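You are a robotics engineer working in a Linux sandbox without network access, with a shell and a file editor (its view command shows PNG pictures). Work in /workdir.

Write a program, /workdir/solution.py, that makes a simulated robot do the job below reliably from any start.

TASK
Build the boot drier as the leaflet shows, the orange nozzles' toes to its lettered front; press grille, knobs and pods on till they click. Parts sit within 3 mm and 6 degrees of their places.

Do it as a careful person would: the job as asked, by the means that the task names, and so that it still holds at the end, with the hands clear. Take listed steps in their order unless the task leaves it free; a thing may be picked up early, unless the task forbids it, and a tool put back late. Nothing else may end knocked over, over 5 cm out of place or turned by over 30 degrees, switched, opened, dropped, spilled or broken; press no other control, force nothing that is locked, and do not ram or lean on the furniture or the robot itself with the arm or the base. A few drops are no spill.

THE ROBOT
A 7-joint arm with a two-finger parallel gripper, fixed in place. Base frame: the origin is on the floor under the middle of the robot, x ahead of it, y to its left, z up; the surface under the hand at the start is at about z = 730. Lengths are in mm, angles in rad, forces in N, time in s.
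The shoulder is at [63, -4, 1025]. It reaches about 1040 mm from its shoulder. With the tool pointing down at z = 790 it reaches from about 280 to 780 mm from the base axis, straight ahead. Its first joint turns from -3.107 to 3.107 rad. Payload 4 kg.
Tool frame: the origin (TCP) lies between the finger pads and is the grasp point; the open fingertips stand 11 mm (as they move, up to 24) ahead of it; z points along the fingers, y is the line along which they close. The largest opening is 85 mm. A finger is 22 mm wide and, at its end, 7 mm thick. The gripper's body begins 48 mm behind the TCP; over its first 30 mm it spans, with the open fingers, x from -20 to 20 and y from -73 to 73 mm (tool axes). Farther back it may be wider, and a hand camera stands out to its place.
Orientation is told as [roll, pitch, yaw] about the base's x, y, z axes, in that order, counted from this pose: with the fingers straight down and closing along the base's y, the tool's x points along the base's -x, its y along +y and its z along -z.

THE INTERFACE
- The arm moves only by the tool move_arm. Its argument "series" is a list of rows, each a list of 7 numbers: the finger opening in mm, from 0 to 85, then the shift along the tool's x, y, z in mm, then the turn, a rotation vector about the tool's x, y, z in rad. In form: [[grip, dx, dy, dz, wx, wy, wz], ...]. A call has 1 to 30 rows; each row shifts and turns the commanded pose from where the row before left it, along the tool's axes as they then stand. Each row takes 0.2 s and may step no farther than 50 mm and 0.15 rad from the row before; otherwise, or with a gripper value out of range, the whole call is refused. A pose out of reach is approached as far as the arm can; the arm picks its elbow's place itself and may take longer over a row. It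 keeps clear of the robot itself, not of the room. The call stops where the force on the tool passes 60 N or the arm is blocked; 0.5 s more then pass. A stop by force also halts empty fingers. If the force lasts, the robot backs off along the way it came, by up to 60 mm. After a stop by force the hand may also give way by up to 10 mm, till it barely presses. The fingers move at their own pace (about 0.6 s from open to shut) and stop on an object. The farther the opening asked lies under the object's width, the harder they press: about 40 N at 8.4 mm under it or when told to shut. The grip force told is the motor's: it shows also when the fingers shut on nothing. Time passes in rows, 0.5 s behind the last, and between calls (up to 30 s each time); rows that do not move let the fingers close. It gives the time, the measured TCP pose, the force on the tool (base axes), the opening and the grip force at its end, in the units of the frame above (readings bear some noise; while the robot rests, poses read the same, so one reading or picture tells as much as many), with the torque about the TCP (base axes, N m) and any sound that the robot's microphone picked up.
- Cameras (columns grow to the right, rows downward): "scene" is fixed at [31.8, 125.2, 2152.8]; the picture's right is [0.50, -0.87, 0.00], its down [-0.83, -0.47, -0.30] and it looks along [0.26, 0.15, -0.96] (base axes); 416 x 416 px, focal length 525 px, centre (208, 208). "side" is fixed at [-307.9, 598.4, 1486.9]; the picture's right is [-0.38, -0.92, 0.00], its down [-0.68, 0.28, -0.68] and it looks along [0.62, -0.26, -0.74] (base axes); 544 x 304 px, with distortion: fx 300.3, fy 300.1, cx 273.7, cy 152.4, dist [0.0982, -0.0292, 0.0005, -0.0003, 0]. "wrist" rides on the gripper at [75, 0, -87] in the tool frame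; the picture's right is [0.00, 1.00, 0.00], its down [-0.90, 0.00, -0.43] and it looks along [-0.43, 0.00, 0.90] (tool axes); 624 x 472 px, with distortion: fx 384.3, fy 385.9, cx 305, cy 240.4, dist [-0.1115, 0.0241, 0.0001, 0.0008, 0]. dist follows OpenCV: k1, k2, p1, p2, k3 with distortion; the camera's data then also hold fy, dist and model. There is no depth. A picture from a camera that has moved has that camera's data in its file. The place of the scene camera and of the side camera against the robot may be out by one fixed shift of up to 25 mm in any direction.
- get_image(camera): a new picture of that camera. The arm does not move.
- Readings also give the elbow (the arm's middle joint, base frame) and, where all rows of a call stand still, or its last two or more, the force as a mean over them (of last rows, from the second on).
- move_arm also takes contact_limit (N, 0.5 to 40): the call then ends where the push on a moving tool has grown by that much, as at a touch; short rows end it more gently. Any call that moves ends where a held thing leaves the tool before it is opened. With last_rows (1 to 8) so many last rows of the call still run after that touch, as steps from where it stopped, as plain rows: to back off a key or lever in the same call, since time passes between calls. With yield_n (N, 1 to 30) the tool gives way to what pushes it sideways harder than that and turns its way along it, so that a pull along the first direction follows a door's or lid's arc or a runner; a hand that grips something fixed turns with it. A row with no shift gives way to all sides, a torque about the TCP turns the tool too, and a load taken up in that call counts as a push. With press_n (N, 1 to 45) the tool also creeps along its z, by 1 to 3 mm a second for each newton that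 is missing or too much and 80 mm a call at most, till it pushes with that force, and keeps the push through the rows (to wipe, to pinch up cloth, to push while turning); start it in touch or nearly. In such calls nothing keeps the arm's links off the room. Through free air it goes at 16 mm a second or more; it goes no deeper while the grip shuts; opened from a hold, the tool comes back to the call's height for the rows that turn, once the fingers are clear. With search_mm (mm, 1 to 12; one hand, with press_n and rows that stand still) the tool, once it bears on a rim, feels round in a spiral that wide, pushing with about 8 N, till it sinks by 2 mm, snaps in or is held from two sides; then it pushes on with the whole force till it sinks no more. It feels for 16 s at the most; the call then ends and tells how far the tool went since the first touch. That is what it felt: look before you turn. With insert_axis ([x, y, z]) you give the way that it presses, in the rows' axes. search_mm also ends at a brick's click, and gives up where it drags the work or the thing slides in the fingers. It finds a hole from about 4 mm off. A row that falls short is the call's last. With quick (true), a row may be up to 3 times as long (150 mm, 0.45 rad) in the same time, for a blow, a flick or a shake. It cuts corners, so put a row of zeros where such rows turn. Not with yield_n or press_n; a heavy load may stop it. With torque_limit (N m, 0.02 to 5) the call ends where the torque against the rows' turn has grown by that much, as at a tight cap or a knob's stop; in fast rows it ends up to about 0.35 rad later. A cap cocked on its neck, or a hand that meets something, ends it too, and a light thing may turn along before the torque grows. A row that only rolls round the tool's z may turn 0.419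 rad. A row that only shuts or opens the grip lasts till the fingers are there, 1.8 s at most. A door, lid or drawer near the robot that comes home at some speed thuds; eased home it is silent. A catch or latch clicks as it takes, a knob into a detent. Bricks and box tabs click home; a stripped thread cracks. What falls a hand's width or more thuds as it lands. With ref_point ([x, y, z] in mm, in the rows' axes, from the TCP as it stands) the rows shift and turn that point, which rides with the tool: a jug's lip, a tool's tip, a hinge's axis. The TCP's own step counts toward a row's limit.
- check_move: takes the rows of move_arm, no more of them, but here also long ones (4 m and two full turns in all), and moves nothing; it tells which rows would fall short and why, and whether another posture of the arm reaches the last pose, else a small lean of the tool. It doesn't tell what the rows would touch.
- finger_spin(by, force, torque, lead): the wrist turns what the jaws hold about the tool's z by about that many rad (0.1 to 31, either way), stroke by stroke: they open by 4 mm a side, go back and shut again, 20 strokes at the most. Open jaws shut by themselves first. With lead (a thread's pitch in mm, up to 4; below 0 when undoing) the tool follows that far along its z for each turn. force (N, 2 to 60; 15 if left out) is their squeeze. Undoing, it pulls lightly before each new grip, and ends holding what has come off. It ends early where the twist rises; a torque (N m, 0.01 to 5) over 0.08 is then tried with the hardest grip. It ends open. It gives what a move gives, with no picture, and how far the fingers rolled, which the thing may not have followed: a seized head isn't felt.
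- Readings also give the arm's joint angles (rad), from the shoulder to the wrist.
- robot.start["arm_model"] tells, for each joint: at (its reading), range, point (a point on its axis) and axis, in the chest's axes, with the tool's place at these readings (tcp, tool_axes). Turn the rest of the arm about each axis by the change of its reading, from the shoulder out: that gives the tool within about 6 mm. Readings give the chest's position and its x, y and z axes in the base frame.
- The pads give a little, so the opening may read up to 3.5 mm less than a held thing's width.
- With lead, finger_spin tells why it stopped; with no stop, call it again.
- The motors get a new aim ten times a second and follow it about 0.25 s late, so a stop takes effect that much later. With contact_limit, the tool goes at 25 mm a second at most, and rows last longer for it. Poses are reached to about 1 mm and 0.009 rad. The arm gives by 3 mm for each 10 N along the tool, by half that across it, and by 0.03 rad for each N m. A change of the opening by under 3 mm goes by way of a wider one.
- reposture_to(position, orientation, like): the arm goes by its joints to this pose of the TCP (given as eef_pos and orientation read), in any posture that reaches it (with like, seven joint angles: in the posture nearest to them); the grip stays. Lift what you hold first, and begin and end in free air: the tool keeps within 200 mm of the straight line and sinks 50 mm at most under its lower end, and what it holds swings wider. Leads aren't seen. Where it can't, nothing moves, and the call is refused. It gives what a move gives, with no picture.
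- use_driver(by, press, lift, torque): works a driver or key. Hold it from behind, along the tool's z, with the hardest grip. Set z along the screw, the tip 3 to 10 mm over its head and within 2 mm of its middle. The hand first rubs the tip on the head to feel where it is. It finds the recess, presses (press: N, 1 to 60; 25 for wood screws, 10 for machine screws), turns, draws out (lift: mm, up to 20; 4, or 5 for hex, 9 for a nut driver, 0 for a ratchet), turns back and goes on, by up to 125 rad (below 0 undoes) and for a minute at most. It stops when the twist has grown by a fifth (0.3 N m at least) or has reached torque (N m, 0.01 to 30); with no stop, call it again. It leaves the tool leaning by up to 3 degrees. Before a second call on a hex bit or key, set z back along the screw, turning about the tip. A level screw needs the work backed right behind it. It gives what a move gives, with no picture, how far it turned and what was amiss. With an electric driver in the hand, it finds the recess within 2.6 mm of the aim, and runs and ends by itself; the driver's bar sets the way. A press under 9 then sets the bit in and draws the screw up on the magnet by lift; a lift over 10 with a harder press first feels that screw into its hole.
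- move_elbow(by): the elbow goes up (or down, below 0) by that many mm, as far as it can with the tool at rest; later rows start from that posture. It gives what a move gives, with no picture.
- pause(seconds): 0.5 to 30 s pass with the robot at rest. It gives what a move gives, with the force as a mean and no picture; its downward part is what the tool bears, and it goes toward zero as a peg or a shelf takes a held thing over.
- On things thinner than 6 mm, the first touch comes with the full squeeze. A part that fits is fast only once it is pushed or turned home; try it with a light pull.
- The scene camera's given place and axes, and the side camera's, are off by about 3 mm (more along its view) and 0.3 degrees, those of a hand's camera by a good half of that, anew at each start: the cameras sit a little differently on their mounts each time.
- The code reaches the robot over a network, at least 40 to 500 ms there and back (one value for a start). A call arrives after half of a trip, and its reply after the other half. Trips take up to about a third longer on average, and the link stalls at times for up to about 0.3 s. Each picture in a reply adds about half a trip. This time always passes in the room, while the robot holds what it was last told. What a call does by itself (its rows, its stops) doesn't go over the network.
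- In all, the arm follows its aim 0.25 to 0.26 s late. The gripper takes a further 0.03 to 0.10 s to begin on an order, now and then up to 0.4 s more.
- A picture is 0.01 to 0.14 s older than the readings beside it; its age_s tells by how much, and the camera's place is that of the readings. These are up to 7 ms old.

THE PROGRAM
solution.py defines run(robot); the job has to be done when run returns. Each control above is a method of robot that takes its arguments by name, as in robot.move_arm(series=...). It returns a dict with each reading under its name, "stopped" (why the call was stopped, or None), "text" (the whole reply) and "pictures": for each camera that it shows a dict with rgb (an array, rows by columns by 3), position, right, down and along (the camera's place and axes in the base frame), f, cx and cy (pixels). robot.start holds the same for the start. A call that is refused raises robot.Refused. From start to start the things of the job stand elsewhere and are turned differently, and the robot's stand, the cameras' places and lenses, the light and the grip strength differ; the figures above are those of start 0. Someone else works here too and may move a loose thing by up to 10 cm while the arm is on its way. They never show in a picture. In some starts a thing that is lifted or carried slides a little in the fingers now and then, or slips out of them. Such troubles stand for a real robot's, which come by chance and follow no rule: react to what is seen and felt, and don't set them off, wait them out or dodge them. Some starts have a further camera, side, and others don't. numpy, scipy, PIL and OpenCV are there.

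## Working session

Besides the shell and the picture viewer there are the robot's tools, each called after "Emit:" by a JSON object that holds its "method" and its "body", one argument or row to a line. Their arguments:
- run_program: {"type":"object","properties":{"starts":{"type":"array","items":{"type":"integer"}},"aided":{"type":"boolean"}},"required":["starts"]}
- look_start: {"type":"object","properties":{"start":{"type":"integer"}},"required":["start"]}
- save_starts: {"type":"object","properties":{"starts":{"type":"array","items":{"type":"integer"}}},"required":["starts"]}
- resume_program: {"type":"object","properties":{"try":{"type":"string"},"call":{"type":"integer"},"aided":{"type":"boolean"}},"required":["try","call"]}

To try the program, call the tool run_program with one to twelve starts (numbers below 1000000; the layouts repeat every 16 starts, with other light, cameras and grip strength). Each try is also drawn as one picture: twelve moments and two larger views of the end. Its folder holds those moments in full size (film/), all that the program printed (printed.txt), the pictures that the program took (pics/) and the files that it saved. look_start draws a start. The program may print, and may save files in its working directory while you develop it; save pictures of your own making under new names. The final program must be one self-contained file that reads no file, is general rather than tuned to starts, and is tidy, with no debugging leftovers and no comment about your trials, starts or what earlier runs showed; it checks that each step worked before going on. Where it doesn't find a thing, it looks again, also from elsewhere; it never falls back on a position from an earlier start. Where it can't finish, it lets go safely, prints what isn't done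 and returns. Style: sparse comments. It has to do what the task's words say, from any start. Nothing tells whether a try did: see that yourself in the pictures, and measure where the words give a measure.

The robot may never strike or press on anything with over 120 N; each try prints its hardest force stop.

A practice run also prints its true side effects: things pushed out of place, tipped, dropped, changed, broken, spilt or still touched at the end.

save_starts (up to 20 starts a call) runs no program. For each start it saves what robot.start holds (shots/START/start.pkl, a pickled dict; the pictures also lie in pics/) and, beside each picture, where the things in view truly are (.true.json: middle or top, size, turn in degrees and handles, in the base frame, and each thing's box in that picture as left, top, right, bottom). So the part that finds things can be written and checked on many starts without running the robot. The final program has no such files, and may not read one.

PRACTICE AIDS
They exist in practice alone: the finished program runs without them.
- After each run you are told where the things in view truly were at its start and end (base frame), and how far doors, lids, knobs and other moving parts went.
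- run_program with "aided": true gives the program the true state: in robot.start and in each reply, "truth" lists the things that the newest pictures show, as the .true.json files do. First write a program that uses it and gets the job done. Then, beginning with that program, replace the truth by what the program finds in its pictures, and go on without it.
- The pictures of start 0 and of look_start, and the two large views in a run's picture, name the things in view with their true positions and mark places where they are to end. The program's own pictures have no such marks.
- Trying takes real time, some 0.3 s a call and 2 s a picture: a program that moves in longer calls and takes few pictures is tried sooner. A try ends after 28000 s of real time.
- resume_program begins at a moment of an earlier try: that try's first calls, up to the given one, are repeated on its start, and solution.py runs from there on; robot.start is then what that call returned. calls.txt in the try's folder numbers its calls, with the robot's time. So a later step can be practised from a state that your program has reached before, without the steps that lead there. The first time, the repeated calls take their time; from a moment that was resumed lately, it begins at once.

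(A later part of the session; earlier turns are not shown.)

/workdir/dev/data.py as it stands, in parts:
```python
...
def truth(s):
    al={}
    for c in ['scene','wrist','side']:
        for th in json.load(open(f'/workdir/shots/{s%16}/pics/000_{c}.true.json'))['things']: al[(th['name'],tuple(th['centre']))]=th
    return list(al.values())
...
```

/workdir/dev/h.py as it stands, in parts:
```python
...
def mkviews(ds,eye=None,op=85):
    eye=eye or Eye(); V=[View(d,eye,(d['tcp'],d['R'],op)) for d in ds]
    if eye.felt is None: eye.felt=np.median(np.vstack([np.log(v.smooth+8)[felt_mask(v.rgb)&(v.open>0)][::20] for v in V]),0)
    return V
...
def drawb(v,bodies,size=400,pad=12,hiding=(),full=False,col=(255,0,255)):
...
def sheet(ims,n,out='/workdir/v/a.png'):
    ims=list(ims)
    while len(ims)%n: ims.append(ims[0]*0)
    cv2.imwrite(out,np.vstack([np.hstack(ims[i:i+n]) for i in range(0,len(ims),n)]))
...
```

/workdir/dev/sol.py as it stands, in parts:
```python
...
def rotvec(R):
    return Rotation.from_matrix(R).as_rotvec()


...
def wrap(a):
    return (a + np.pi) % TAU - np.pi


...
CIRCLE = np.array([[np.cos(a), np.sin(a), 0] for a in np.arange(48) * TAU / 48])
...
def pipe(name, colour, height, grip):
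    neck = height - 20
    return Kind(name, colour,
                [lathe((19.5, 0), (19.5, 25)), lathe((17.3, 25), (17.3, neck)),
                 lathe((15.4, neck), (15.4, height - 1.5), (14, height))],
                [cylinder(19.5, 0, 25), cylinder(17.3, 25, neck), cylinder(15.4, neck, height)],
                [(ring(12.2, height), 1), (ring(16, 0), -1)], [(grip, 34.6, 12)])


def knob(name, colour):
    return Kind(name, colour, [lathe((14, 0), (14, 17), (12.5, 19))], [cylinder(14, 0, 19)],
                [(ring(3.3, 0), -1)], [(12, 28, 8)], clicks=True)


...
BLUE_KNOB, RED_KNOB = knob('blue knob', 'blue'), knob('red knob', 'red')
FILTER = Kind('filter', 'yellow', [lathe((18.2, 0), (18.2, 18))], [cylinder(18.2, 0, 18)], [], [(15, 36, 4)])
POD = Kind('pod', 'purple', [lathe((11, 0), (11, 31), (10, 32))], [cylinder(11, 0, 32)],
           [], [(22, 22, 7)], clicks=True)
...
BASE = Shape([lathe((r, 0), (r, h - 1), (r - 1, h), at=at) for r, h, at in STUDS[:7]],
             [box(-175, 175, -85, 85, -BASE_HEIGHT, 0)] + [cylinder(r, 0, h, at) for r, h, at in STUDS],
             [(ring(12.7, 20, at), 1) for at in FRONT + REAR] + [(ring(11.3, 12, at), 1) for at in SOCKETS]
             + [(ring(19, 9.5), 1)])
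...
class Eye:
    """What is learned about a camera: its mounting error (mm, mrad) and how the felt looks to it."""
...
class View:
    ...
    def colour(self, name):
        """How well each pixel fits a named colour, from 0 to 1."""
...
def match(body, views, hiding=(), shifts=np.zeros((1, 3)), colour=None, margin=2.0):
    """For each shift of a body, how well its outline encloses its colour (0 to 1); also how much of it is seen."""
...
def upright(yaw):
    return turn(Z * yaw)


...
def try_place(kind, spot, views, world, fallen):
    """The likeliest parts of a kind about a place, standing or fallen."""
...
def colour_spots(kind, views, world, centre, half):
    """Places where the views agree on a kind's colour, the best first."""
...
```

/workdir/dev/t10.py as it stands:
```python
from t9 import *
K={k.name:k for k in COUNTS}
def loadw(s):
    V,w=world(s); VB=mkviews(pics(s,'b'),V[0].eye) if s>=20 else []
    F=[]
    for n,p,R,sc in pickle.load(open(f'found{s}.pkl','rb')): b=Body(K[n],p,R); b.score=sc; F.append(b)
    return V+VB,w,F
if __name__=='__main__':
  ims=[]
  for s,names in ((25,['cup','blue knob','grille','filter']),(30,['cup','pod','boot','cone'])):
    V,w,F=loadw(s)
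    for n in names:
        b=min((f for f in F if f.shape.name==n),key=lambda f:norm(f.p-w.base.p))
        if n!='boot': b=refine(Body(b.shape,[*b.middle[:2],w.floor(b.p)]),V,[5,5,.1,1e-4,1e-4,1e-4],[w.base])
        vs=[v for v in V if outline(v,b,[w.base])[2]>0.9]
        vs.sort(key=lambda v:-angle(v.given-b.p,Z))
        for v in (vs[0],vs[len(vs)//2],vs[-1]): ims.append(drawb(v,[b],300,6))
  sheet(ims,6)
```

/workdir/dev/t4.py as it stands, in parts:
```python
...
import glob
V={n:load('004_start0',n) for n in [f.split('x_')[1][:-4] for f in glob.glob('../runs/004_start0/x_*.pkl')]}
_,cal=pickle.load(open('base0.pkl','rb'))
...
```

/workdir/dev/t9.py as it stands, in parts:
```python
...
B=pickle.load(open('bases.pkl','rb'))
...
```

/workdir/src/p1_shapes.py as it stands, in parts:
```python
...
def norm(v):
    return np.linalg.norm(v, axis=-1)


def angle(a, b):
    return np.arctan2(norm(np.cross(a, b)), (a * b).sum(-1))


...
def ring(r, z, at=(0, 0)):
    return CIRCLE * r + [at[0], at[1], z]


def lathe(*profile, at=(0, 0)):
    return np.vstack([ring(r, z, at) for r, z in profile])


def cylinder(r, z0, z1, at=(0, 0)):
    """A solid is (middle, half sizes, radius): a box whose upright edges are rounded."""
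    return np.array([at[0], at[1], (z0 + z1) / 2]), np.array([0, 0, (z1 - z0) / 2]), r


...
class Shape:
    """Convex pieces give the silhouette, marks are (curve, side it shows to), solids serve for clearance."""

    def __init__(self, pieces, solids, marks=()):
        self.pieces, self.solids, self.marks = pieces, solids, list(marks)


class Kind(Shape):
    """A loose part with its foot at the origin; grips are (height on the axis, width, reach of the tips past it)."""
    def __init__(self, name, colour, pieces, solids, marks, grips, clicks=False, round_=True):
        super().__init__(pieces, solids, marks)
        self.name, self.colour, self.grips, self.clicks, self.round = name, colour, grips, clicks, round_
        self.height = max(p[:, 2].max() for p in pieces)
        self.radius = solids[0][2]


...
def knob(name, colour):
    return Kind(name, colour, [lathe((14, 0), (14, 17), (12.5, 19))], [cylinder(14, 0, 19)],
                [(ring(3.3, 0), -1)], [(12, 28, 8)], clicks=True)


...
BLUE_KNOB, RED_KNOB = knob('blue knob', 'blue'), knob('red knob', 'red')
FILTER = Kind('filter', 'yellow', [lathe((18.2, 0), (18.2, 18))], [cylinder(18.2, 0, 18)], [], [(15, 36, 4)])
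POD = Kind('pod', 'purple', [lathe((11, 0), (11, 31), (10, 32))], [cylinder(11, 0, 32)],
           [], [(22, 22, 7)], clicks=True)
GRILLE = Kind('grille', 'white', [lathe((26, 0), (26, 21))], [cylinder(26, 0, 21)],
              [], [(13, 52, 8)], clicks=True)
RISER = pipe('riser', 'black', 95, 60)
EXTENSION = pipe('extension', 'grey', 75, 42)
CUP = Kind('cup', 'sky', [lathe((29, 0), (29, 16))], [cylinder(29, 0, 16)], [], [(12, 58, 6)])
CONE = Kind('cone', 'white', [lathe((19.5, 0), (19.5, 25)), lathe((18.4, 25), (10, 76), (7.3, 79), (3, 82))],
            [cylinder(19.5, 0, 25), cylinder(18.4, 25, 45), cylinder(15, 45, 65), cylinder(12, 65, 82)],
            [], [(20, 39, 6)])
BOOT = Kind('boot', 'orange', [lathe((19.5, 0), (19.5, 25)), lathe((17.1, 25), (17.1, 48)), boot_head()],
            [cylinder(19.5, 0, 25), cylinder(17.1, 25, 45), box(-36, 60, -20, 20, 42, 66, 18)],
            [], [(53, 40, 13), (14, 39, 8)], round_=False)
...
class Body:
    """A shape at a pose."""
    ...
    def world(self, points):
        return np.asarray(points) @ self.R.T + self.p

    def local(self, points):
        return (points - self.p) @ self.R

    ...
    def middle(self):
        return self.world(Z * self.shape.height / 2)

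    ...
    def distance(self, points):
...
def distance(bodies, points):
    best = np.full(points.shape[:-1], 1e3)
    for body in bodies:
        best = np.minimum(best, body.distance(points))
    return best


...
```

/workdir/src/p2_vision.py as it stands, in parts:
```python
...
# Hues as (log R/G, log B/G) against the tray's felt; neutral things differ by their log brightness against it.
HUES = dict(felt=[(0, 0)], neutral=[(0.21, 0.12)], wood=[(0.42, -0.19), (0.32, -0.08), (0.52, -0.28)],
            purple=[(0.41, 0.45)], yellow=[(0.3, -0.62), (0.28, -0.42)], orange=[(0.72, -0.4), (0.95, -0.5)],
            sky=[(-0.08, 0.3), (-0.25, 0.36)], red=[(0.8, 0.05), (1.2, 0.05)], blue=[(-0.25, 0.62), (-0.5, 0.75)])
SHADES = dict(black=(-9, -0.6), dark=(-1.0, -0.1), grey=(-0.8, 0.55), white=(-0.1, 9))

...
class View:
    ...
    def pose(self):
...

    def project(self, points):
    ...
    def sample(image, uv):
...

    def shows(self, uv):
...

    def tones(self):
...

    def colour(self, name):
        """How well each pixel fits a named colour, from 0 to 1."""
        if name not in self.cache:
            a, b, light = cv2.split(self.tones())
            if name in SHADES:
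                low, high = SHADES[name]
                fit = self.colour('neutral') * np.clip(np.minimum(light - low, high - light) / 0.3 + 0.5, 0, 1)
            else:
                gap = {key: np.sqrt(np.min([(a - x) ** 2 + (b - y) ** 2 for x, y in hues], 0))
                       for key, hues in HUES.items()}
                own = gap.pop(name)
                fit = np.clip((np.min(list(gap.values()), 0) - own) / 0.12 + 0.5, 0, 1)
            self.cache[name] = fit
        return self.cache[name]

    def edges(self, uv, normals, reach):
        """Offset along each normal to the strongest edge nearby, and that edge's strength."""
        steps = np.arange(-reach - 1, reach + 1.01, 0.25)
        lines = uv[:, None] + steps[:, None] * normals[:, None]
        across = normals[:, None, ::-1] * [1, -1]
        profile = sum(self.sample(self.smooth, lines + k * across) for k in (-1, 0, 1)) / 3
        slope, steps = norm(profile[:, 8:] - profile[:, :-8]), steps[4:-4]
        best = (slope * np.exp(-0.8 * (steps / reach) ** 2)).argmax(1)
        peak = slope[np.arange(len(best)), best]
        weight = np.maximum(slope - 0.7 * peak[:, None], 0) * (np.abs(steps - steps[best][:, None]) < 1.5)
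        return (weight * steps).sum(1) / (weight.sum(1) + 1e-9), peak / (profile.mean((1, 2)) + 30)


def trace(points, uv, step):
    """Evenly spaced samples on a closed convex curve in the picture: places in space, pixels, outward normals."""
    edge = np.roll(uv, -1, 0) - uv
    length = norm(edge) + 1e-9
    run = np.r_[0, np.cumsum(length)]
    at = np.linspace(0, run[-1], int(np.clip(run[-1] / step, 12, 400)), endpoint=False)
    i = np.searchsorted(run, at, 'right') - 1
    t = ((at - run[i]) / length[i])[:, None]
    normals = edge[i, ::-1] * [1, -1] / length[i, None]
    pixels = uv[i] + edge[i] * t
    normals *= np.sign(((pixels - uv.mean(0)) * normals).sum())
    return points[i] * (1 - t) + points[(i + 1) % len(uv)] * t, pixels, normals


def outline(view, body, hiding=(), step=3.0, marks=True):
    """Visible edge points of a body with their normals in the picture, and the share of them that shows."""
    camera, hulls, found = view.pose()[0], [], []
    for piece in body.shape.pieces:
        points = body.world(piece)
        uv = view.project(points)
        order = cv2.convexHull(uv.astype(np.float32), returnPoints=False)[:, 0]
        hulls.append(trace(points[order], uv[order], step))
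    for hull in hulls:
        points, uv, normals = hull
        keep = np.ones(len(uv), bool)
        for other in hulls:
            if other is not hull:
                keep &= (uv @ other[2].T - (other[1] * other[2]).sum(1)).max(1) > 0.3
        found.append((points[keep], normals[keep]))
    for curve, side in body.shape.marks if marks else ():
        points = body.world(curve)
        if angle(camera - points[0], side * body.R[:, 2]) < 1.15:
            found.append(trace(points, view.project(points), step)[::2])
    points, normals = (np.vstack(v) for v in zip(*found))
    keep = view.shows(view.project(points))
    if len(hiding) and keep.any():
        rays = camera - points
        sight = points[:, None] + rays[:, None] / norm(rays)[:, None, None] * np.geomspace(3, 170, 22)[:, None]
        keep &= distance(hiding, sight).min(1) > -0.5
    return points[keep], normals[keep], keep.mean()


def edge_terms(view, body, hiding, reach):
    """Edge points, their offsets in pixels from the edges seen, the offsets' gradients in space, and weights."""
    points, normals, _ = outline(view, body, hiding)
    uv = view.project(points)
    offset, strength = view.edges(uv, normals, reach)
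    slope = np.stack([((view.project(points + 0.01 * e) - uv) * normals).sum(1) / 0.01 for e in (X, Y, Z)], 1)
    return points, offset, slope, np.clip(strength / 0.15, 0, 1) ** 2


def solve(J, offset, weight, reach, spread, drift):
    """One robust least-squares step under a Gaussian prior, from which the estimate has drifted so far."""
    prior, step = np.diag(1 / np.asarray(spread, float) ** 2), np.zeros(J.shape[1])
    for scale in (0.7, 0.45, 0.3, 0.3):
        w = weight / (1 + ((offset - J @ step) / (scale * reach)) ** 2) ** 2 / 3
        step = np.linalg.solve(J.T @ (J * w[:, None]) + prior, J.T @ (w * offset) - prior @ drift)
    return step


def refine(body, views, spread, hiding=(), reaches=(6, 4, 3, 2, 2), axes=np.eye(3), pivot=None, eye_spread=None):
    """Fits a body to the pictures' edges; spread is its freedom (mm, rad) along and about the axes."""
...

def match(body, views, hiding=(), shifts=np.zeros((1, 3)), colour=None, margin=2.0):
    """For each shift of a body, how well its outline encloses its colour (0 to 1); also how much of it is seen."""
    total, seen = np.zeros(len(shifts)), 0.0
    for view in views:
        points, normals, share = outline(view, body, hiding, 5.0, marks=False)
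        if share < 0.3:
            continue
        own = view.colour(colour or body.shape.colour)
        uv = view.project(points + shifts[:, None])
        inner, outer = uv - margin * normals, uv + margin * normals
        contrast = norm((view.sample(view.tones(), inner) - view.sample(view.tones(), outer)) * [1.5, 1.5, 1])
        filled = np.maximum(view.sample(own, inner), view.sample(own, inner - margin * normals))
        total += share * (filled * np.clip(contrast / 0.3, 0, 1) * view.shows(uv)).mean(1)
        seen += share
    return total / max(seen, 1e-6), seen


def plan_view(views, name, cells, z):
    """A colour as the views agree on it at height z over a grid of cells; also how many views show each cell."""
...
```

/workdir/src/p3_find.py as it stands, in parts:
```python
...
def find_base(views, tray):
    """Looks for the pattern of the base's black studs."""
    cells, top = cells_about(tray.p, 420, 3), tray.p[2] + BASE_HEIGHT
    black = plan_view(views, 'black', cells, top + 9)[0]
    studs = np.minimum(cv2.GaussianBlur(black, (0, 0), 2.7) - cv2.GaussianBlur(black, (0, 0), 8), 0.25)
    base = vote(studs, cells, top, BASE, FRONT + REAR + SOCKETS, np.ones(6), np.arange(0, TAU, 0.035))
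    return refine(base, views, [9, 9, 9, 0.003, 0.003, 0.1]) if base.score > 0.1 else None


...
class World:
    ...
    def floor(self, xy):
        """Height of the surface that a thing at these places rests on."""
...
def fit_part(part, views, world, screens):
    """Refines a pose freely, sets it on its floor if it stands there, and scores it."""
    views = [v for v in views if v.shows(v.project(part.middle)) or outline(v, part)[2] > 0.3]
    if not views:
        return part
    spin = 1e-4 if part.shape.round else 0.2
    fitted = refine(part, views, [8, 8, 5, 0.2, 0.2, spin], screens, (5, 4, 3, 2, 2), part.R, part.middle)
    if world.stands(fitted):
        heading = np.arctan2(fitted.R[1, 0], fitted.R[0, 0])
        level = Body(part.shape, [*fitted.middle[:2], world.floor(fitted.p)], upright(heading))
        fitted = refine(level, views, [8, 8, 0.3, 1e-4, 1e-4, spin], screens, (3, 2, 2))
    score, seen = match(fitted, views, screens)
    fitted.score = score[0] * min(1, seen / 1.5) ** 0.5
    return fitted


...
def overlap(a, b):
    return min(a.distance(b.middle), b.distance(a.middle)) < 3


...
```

View /workdir/v/a.png

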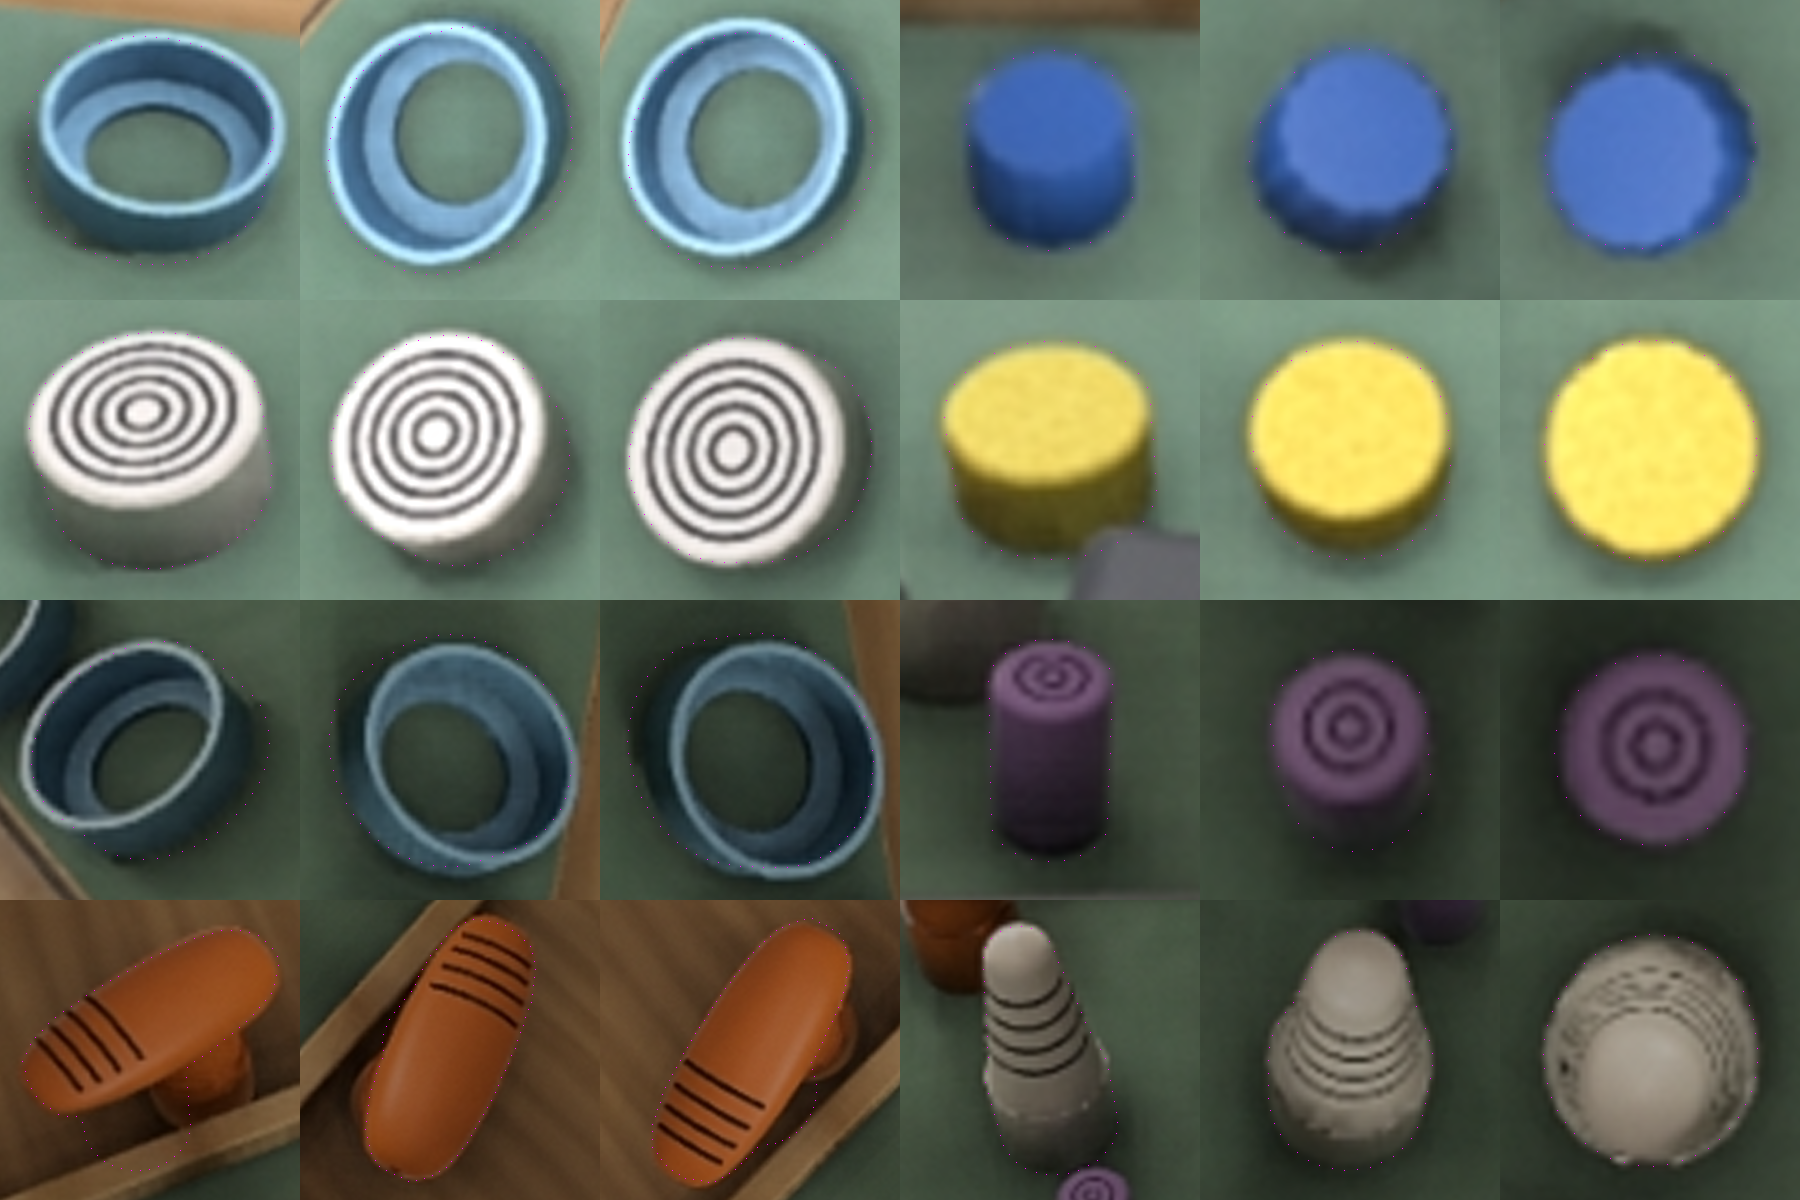

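```bash
cd /workdir/dev; cat > t11.py <<'E'
from t10 import *
ims=[]
for s,i in ((16,0),(23,9),(30,3)):
    V,w,F=loadw(s); v=V[i]
    ims.append(drawb(v,F,full=True))
    ims.append((np.dstack([v.colour('black'),v.colour('grey')*.7,v.colour('white')*.7+v.colour('orange')])*255).clip(0,255).astype(np.uint8)[::-1,::-1])
sheet([ims[i] for i in (0,2,4,1,3,5)],3)
E
python t11.py
```

```text
(no output)
```

View /workdir/v/a.png

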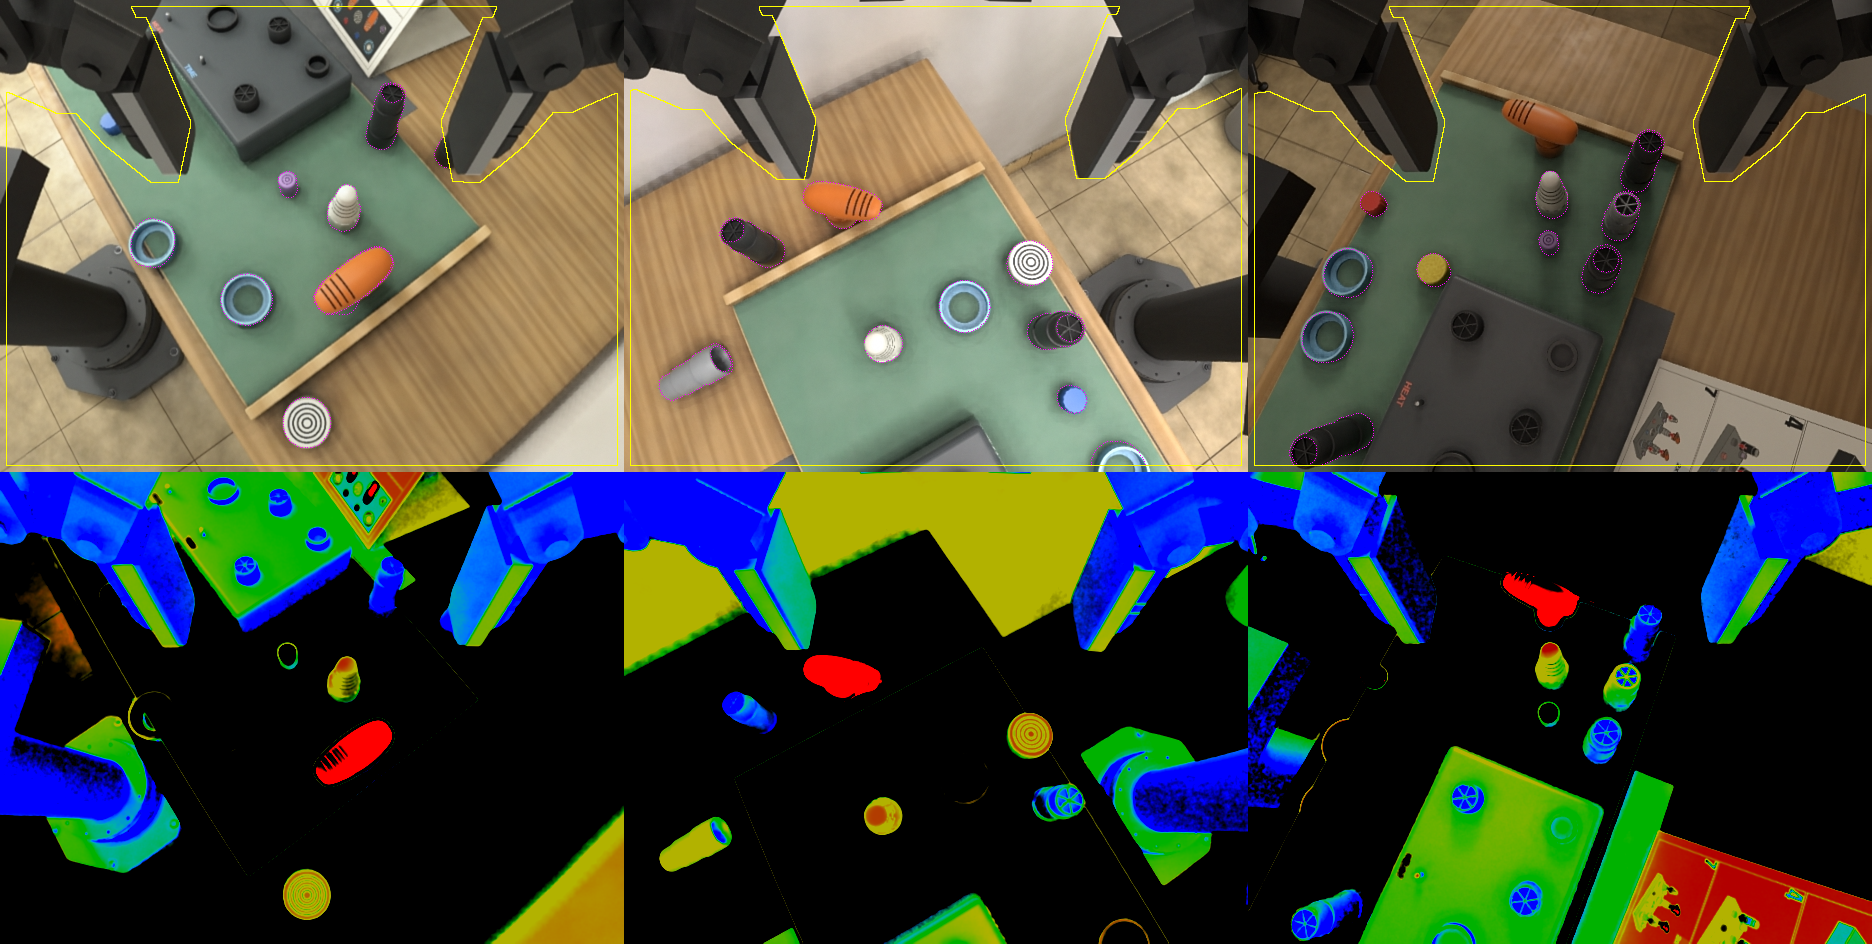

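```bash
cd /workdir/src; python - <<'E'
import re
s=open('p2_vision.py').read()
s=s.replace("""wood=[(0.42, -0.19), (0.32, -0.08), (0.52, -0.28)],
            purple=[(0.41, 0.45)], yellow=[(0.3, -0.62), (0.28, -0.42)], orange=[(0.72, -0.4), (0.95, -0.5)],""","""wood=[(0.42, -0.19), (0.32, -0.08), (0.47, -0.28)],
            purple=[(0.41, 0.45)], yellow=[(0.3, -0.62), (0.26, -0.42)], orange=[(0.66, -0.3), (0.9, -0.5)],""")
s=s.replace("SHADES = dict(black=(-9, -0.6), dark=(-1.0, -0.1), grey=(-0.8, 0.55), white=(-0.1, 9))","SHADES = dict(stud=(-9, -0.62), black=(-9, -0.4), grey=(-0.85, 0.55), pale=(-0.5, 9), white=(-0.1, 9))")
old=s[s.index("            a, b, light = cv2.split(self.tones())"):s.index("            self.cache[name] = fit")]
new='''            a, b, light = cv2.split(self.tones())
            if 'gaps' not in self.cache:
                self.cache['gaps'] = {key: np.sqrt(np.min([(a - x) ** 2 + (b - y) ** 2 for x, y in hues], 0))
                                      for key, hues in HUES.items()}
            gaps = dict(self.cache['gaps'])
            own = gaps.pop('neutral' if name in SHADES else name)
            lead = np.min(list(gaps.values()), 0) - own
            if name in SHADES:
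                low, high = SHADES[name]
                lead = np.minimum(lead + np.clip(-0.3 * light - 0.1, 0, 0.15),
                                  0.4 * np.minimum(light - low, high - light))
            fit = np.clip(lead / 0.12 + 0.5, 0, 1)
'''
s=s.replace(old,new)
old=s[s.index("    def edges(self"):s.index("def trace(")]
new='''    def edges(self, uv, normals, reach, colour, bounds):
        """Offset along each normal to the likeliest edge, and its strength; bounds have the colour inside."""
        steps = np.arange(-reach - 2, reach + 2.01, 0.25)
        lines = uv[:, None] + steps[:, None] * normals[:, None]
        across = normals[:, None, ::-1] * [1, -1]
        profile = sum(self.sample(self.smooth, lines + k * across) for k in (-1, 0, 1)) / 3
        slope, steps = norm(profile[:, 12:-4] - profile[:, 4:-12]), steps[8:-8]
        own = self.sample(self.colour(colour), lines)
        bounding = np.where(bounds[:, None], 0.25 + np.maximum(own[:, :-16] - own[:, 16:], 0), 1)
        peaks = slope >= ndimage.maximum_filter1d(slope, 5, axis=1)
        level = profile[:, 8:-8].mean(2) + 30
        best = (peaks * bounding * np.sqrt(slope / level) * np.exp(-0.6 * (steps / reach) ** 2)).argmax(1)
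        each = np.arange(len(best))
        weight = np.maximum(slope - 0.7 * slope[each, best, None], 0) * (np.abs(steps - steps[best, None]) < 1.1)
        return (weight * steps).sum(1) / (weight.sum(1) + 1e-9), slope[each, best] / level[each, best]


'''
s=s.replace(old,new)
old=s[s.index("def outline("):s.index("def solve(")]
new='''def outline(view, body, hiding=(), step=3.0, marks=True):
    """Visible edge points of a body, their normals in the picture, which bound it, and the share that shows."""
    camera, hulls, found = view.pose()[0], [], []
    for piece in body.shape.pieces:
        points = body.world(piece)
        uv = view.project(points)
        order = cv2.convexHull(uv.astype(np.float32), returnPoints=False)[:, 0]
        hulls.append(trace(points[order], uv[order], step))

    def outside(uv, hull):
        return (uv @ hull[2].T - (hull[1] * hull[2]).sum(1)).max(1)

    for hull in hulls:
        points, uv, normals = hull
        keep = np.all([outside(uv, other) > 0.3 for other in hulls if other is not hull] + [uv[:, 0] < np.inf], 0)
        found.append((points[keep], normals[keep], keep[keep]))
    for curve, side, *window in body.shape.marks if marks else ():
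        points = body.world(curve)
        if angle(camera - body.world(curve.mean(0)), side * body.R[:, 2]) < 1.25:
            points, uv, normals = trace(points, view.project(points), step)
            keep = np.min([outside(uv, hull) for hull in hulls], 0) < -1.5
            for rim in map(body.world, window):
                keep &= outside(uv, trace(rim, view.project(rim), step)) < -2
            found.append((points[keep], normals[keep], ~keep[keep]))
    points, normals, bounds = (np.concatenate(v) for v in zip(*found))
    keep = view.shows(view.project(points))
    if len(hiding) and keep.any():
        rays = camera - points
        sight = points[:, None] + rays[:, None] / norm(rays)[:, None, None] * np.geomspace(3, 170, 22)[:, None]
        keep &= distance(hiding, sight).min(1) > -0.5
    return points[keep], normals[keep], bounds[keep], keep.mean()


def edge_terms(view, body, hiding, reach):
    """Edge points, their offsets in pixels from the edges seen, the offsets' gradients in space, and weights."""
    points, normals, bounds, _ = outline(view, body, hiding)
    if len(points) == 0:
        return points, np.zeros(0), points, np.zeros(0)
    uv = view.project(points)
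    offset, strength = view.edges(uv, normals, reach, body.shape.colour, bounds)
    slope = np.stack([((view.project(points + 0.01 * e) - uv) * normals).sum(1) / 0.01 for e in (X, Y, Z)], 1)
    return points, offset, slope, np.clip(strength / 0.15, 0, 1) ** 2


def tightness(body, views, hiding=()):
    """The share of a body's edges that lie right on edges in the pictures."""
    _, offset, slope, weight = (np.concatenate(v) for v in zip(*(edge_terms(v, body, hiding, 3) for v in views)))
    slack = np.maximum(0.9, 0.7 * norm(slope))
    return (np.sqrt(weight) * np.exp(-(offset / slack) ** 2)).sum() / (len(offset) + 3)


'''
s=s.replace(old,new)
s=s.replace("points, normals, share = outline(view, body, hiding, 5.0, marks=False)","points, normals, _, share = outline(view, body, hiding, 5.0, marks=False)")
s=s.replace("own = view.colour(colour or body.shape.colour)","own = view.colour(body.shape.colour)").replace("shifts=np.zeros((1, 3)), colour=None, margin","shifts=np.zeros((1, 3)), margin")
open('p2_vision.py','w').write(s)
s=open('p3_find.py').read()
s=s.replace("plan_view(views, 'black', cells, top + 9)","plan_view(views, 'stud', cells, top + 9)").replace("outline(v, part)[2]","outline(v, part)[3]")
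s=s.replace("    return min(a.distance(b.middle), b.distance(a.middle)) < 3","    return min(u.distance(v.world([solid[0] for solid in v.shape.solids])).min() for u, v in ((a, b), (b, a))) < 1")
open('p3_find.py','w').write(s)
s=open('p1_shapes.py').read()
s=s.replace('''marks are (curve, side it shows to), solids serve for clearance."""

    def __init__(self, pieces, solids, marks=()):
        self.pieces, self.solids, self.marks = pieces, solids, list(marks)''','''marks are (curve, side it shows to[, rim it shows through])."""

    def __init__(self, pieces, solids, marks=(), colour='stud'):
        self.pieces, self.solids, self.marks, self.colour = pieces, solids, list(marks), colour''')
s=s.replace('''        super().__init__(pieces, solids, marks)
        self.name, self.colour, self.grips, self.clicks, self.round = name, colour, grips, clicks, round_''','''        super().__init__(pieces, solids, marks, colour)
        self.name, self.grips, self.clicks, self.round = name, grips, clicks, round_''')
s=s.replace("[(ring(3.3, 0), -1)], [(12, 28, 8)]","[(ring(13.3, 18.5), 1), (ring(14, 0), -1)], [(12, 28, 8)]")
s=s.replace("[cylinder(18.2, 0, 18)], [], [(15, 36, 4)])","[cylinder(18.2, 0, 18)],\n              [(ring(17.7, 18), 1), (ring(17.7, 0), -1)], [(15, 36, 4)])")
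s=s.replace("           [], [(22, 22, 7)]","           [(ring(10.5, 31.5), 1), (ring(10.5, 0.5), -1)], [(22, 22, 7)]")
s=s.replace("GRILLE = Kind('grille', 'white', [lathe((26, 0), (26, 21))]","GRILLE = Kind('grille', 'pale', [lathe((26, 0), (26, 19), (24.5, 21))]")
s=s.replace("              [], [(13, 52, 8)]","              [(ring(25.5, 20), 1), (ring(26, 0), -1)], [(13, 52, 8)]")
s=s.replace("[cylinder(29, 0, 16)], [], [(12, 58, 6)])","[cylinder(29, 0, 16)],\n           [(ring(29, 16), 1), (ring(26.3, 16), 1), (ring(18.1, 3), 1, ring(26.3, 16)), (ring(29, 0), -1),\n            (ring(18.1, 0), -1)], [(12, 58, 6)])")
s=s.replace("CONE = Kind('cone', 'white'","CONE = Kind('cone', 'pale'")
open('p1_shapes.py','w').write(s)
E
cd ../dev; sed -i 's/outline(v,b,\[w.base\])\[2\]/outline(v,b,[w.base])[3]/' t10.py
cat > t12.py <<'E'
from t10 import *
sizes={}
for s in range(16,32):
    for t in truth(s):
        if not t['tilt']: sizes[t['name']]=t.get('size')
print(sizes)
D={}
for s in range(20,32):
    V,w,F=loadw(s)
    for b in F:
        if b.lean>0.6 or b.score<0.55 or b.shape is BOOT: continue
        hid=[w.base]+[f for f in F if f is not b and norm(f.p-b.p)<120]
        b=refine(Body(b.shape,[*b.middle[:2],w.floor(b.p)]),V,[5,5,.01,1e-4,1e-4,1e-4],hid,(4,3,2))
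        if tightness(b,V,hid)<0.45: continue
        for v in V:
            P,o,g,wt=edge_terms(v,b,hid,2)
            if len(P)==0: continue
            bd=outline(v,b,hid)[2]
            q=b.local(P); r=norm(q[:,:2]); er=np.c_[q[:,:2]/r[:,None],0*r]
            D.setdefault(b.shape.name.replace('red','blue'),[]).append(np.c_[r,q[:,2],(g*er).sum(1),g[:,2],o,wt,bd])
for k,d in D.items():
    d=np.vstack(d); key=np.c_[np.round(d[:,0]*2)/2,np.round(d[:,1]),d[:,6]]; u,inv,n=np.unique(key,axis=0,return_inverse=True,return_counts=True)
    print(k,len(d))
    for i in np.argsort(-n)[:6]:
        e=d[inv.ravel()==i]
        if len(e)<150: continue
        x=np.zeros(2)
        for _ in range(5):
            wt=e[:,5]/(1+((e[:,4]-e[:,2:4]@x)/0.7)**2)**2; x=np.linalg.solve(e[:,2:4].T@(e[:,2:4]*wt[:,None])+np.eye(2),e[:,2:4].T@(wt*e[:,4]))
        print('   r %.1f z %.1f %s n %d  dr %.2f dz %.2f  mad %.2f w %.2f'%(e[:,0].mean(),e[:,1].mean(),'sil' if u[i,2] else 'mark',len(e),*x,np.median(np.abs(e[:,4]-e[:,2:4]@x)),e[:,5].mean()))
E
python t12.py
```

```text
{'black riser pipe': [39.0, 39.0, 95.0], 'drip cup': [58.0, 58.0, 16.0], 'grey extension pipe': [39.0, 39.0, 75.0], 'boot nozzle': [41.0, 96.0, 67.0], 'cone nozzle': [39.0, 39.0, 82.0], 'air filter': [37.0, 37.0, 18.0], 'scent pod': [22.0, 22.0, 32.0]}
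blue knob 4576
   r 14.0 z 0.0 sil n 1439  dr -0.12 dz -0.26  mad 0.25 w 0.99
   r 14.0 z 17.0 sil n 1380  dr -0.58 dz 0.44  mad 0.28 w 1.00
   r 13.3 z 18.5 mark n 538  dr -0.41 dz -0.53  mad 0.23 w 0.99
   r 13.3 z 18.5 mark n 533  dr -0.35 dz -0.39  mad 0.23 w 0.99
filter 3554
   r 18.2 z 18.0 sil n 1286  dr -0.17 dz -0.59  mad 0.23 w 1.00
   r 18.2 z 0.0 sil n 1110  dr -0.56 dz -0.18  mad 0.54 w 0.99
   r 17.7 z 18.0 mark n 803  dr -0.03 dz -0.30  mad 0.30 w 1.00
pod 4984
   r 11.0 z 31.0 sil n 1401  dr -0.43 dz 0.60  mad 0.17 w 1.00
   r 11.0 z 0.0 sil n 1328  dr -0.67 dz 0.22  mad 0.54 w 0.94
   r 10.5 z 31.5 mark n 500  dr -0.14 dz -0.42  mad 0.25 w 1.00
   r 10.5 z 31.5 mark n 443  dr -0.16 dz -0.48  mad 0.26 w 1.00
cup 40315
   r 26.3 z 16.0 mark n 8692  dr -0.38 dz 0.02  mad 0.29 w 1.00
   r 29.0 z 16.0 sil n 7417  dr 0.28 dz 0.33  mad 0.24 w 1.00
   r 29.0 z 0.0 sil n 7001  dr -0.53 dz 0.58  mad 0.83 w 0.97
   r 18.1 z 3.0 mark n 6792  dr -0.12 dz 0.10  mad 0.24 w 1.00
   r 29.0 z 16.0 mark n 5091  dr 0.31 dz -0.26  mad 0.27 w 1.00
   r 26.2 z 16.0 mark n 4010  dr -0.33 dz -0.03  mad 0.26 w 1.00
extension 6644
   r 12.2 z 75.0 mark n 1852  dr -0.63 dz 0.02  mad 0.26 w 1.00
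   r 19.5 z 0.0 sil n 1611  dr -0.41 dz -0.44  mad 0.52 w 0.88
   r 19.5 z 25.0 sil n 564  dr -0.20 dz 0.27  mad 0.64 w 0.92
   r 15.4 z 73.5 sil n 543  dr -0.18 dz 0.41  mad 0.27 w 0.98
   r 15.4 z 73.5 sil n 523  dr -0.12 dz 0.27  mad 0.27 w 0.99
   r 17.3 z 55.0 sil n 353  dr -0.03 dz -0.02  mad 0.61 w 0.95
cone 5591
   r 19.5 z 0.0 sil n 2016  dr -0.74 dz -0.82  mad 0.60 w 0.95
   r 19.5 z 25.0 sil n 1186  dr 0.03 dz 0.70  mad 0.30 w 1.00
   r 10.0 z 76.0 sil n 616  dr -0.17 dz 0.50  mad 0.17 w 1.00
grille 3273
   r 26.0 z 0.0 sil n 1043  dr -0.73 dz -0.89  mad 0.88 w 0.93
   r 26.0 z 19.0 sil n 968  dr -0.11 dz 2.40  mad 0.24 w 1.00
   r 25.5 z 20.0 mark n 819  dr 0.46 dz 0.99  mad 0.25 w 0.99
   r 24.5 z 21.0 sil n 161  dr 0.87 dz 1.41  mad 0.17 w 1.00
riser 14024
   r 12.2 z 95.0 mark n 3726  dr 0.00 dz 1.22  mad 0.51 w 0.99
   r 19.5 z 0.0 sil n 3083  dr 0.13 dz 0.62  mad 0.29 w 0.96
   r 15.4 z 93.5 sil n 1240  dr -0.40 dz -1.76  mad 0.29 w 0.99
   r 15.4 z 93.5 sil n 975  dr -0.51 dz -1.58  mad 0.25 w 0.99
   r 19.5 z 25.0 sil n 955  dr 0.14 dz -0.41  mad 0.26 w 0.98
   r 17.3 z 75.0 sil n 822  dr 0.06 dz -0.87  mad 0.23 w 0.98
```

```bash
cd /workdir/src; python - <<'E'
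s=open('p1_shapes.py').read()
s=s.replace("[lathe((14, 0), (14, 17), (12.5, 19))], [cylinder(14, 0, 19)]","[lathe((13.8, 0), (13.8, 17), (12.8, 18))], [cylinder(14, 0, 18)]").replace("(ring(13.3, 18.5), 1)","(ring(13, 18), 1)")
s=s.replace("[lathe((18.2, 0), (18.2, 18))]","[lathe((17.4, 0), (18.2, 1), (18.2, 17), (17.4, 18))]").replace("(ring(17.7, 18), 1), (ring(17.7, 0), -1)","(ring(17.7, 17.7), 1), (ring(17.7, 0.3), -1)")
s=s.replace("[lathe((11, 0), (11, 31), (10, 32))]","[lathe((10, 0), (11, 1), (11, 31), (10, 32))]").replace("(ring(10.5, 31.5), 1), (ring(10.5, 0.5), -1)","(ring(10.4, 31.3), 1), (ring(10.4, 0.7), -1)")
s=s.replace("[lathe((26, 0), (26, 19), (24.5, 21))], [cylinder(26, 0, 21)]","[lathe((26, 0), (26, 21), (25, 22))], [cylinder(26, 0, 22)]").replace("(ring(25.5, 20), 1)","(ring(25.8, 21), 1)")
s=s.replace("(ring(26.3, 16), 1), (ring(18.1, 3), 1, ring(26.3, 16))","(ring(26.1, 16), 1), (ring(18, 3), 1, ring(26.1, 16))").replace("(ring(18.1, 0), -1)","(ring(18, 0), -1)")
s=s.replace("(ring(12.2, height), 1)","(ring(12, height), 1)")
open('p1_shapes.py','w').write(s)
E
cd ../dev; cat > t13.py <<'E'
from t10 import *
import sol
S=np.array([[-36,-33,-26.4,-15,2.4,21.6,39,50.4,57,60],[4,12,16.2,19.1,20.3,20,18.3,15,10,6],[3,8,11.5,13.5,14,12.5,9.5,7,4.5,2],[53,53,53,53,53,54,55,56,57,57]],float)
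def head(S): return np.vstack([np.c_[np.full(48,x),CIRCLE[:,0]*w,z+CIRCLE[:,1]*h] for x,w,h,z in S.T])
inst=[]
for s in range(20,32):
    V,w,F=loadw(s)
    for t in truth(s):
        if 'boot' in t['name']:
            R=upright(np.radians(t['yaw']-90)); c=np.array(t['centre']); p=c-R@[12,0,0]; p[2]=w.floor(p)
            b=Body(BOOT,p,R); b=refine(b,V,[3,3,.01,1e-4,1e-4,.1],[w.base,w.tray])
            if match(b,V,[w.base,w.tray])[0][0]>0.6: inst.append([b,V,[w.base,w.tray],[3,3,.01,1e-4,1e-4,.1],c,t['yaw']])
print(len(inst))
eye=Eye(); VV=mkviews([ld('004_start0',f'base{i}') for i in range(8)],eye)
bs=refine(Body(BASE,[427.1,421.4,796.5],upright(-np.pi/4)),VV,[5,5,.1,.003,.003,.1],eye_spread=[2,2,3,3,3,3]); print(eye.error,bs.p)
V4=mkviews([ld('004_start0',n) for n in ['boot3','boot4','boot5','gr0','gr1']],eye)
inst.append([Body(BOOT,[659,105,742],upright(np.radians(-135))),V4,[],[3,3,.01,1e-4,1e-4,.1],None,0])
VL=mkviews([ld('004_start0',n) for n in ['boot0','boot1','boot2']],eye)
w.base=bs; w.tray=Body(w.tray.shape,B[16][0],B[16][1]); w.table=Body(w.table.shape,B[16][0]-Z*12,B[16][1]); w.leaflet=None
c=[p for sp in colour_spots(BOOT,VL,w,np.array([130,680.]),120)[:2] for p in try_place(BOOT,sp,VL,w,True)]
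lb=max(c,key=lambda p:p.score); print(lb.p,lb.R,lb.score)
inst.append([lb,VL,[],[3,3,3,.1,.1,.1],None,0])
for it in range(6):
    BOOT.pieces[2]=head(S); A=[];y=[];W=[]
    for I in inst:
        I[0]=b=refine(I[0],I[1],I[3],I[2],(4,3,2))
        for v in I[1]:
            P,o,g,wt=edge_terms(v,b,I[2],4 if it<3 else 2.5)
            if not len(P): continue
            q=b.local(P); g=g@b.R; onstem=(np.abs(norm(q[:,:2])-17.1)<.2)&(q[:,2]<48.1)|(q[:,2]<25.1)
            Bm=np.stack([np.interp(q[:,0],S[0],e) for e in np.eye(10)],1)*~onstem[:,None]
            cw=q[:,1]/np.interp(q[:,0],S[0],S[1]); sh=(q[:,2]-np.interp(q[:,0],S[0],S[3]))/np.interp(q[:,0],S[0],S[2])
            A.append(np.c_[g[:,0]*~onstem,Bm[:,0]*g[:,0],Bm[:,-1]*g[:,0],Bm*(g[:,1]*cw)[:,None],Bm*(g[:,2]*sh)[:,None],Bm*g[:,2:3]]); y.append(o); W.append(wt*(4 if I[4] is None else 1))
    A=np.vstack(A);y=np.concatenate(y);W=np.concatenate(W);x=np.zeros(33)
    for _ in range(5):
        wt=W/(1+((y-A@x)/1.0)**2)**2; x=np.linalg.solve(A.T@(A*wt[:,None])+np.eye(33)*3,A.T@(wt*y))
    S[0]+=x[0];S[0,0]+=x[1];S[0,-1]+=x[2]; S[1:]+=x[3:].reshape(3,10); print(it,np.median(np.abs(y)))
print(np.round(S,1).tolist()); BOOT.pieces[2]=head(S)
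e=np.array([np.r_[(I[0].local(I[4]))[:2],wrap(rotvec(I[0].R)[2]-np.radians(I[5]-90))*57.3] for I in inst[:-2]]); print(e.mean(0),e.std(0))
sheet([drawb(v,[I[0]],400,6) for I in inst[-2:] for v in I[1]],4)
E
python t13.py
```

```text
bash:  2188 Killed                     python t13.py
```

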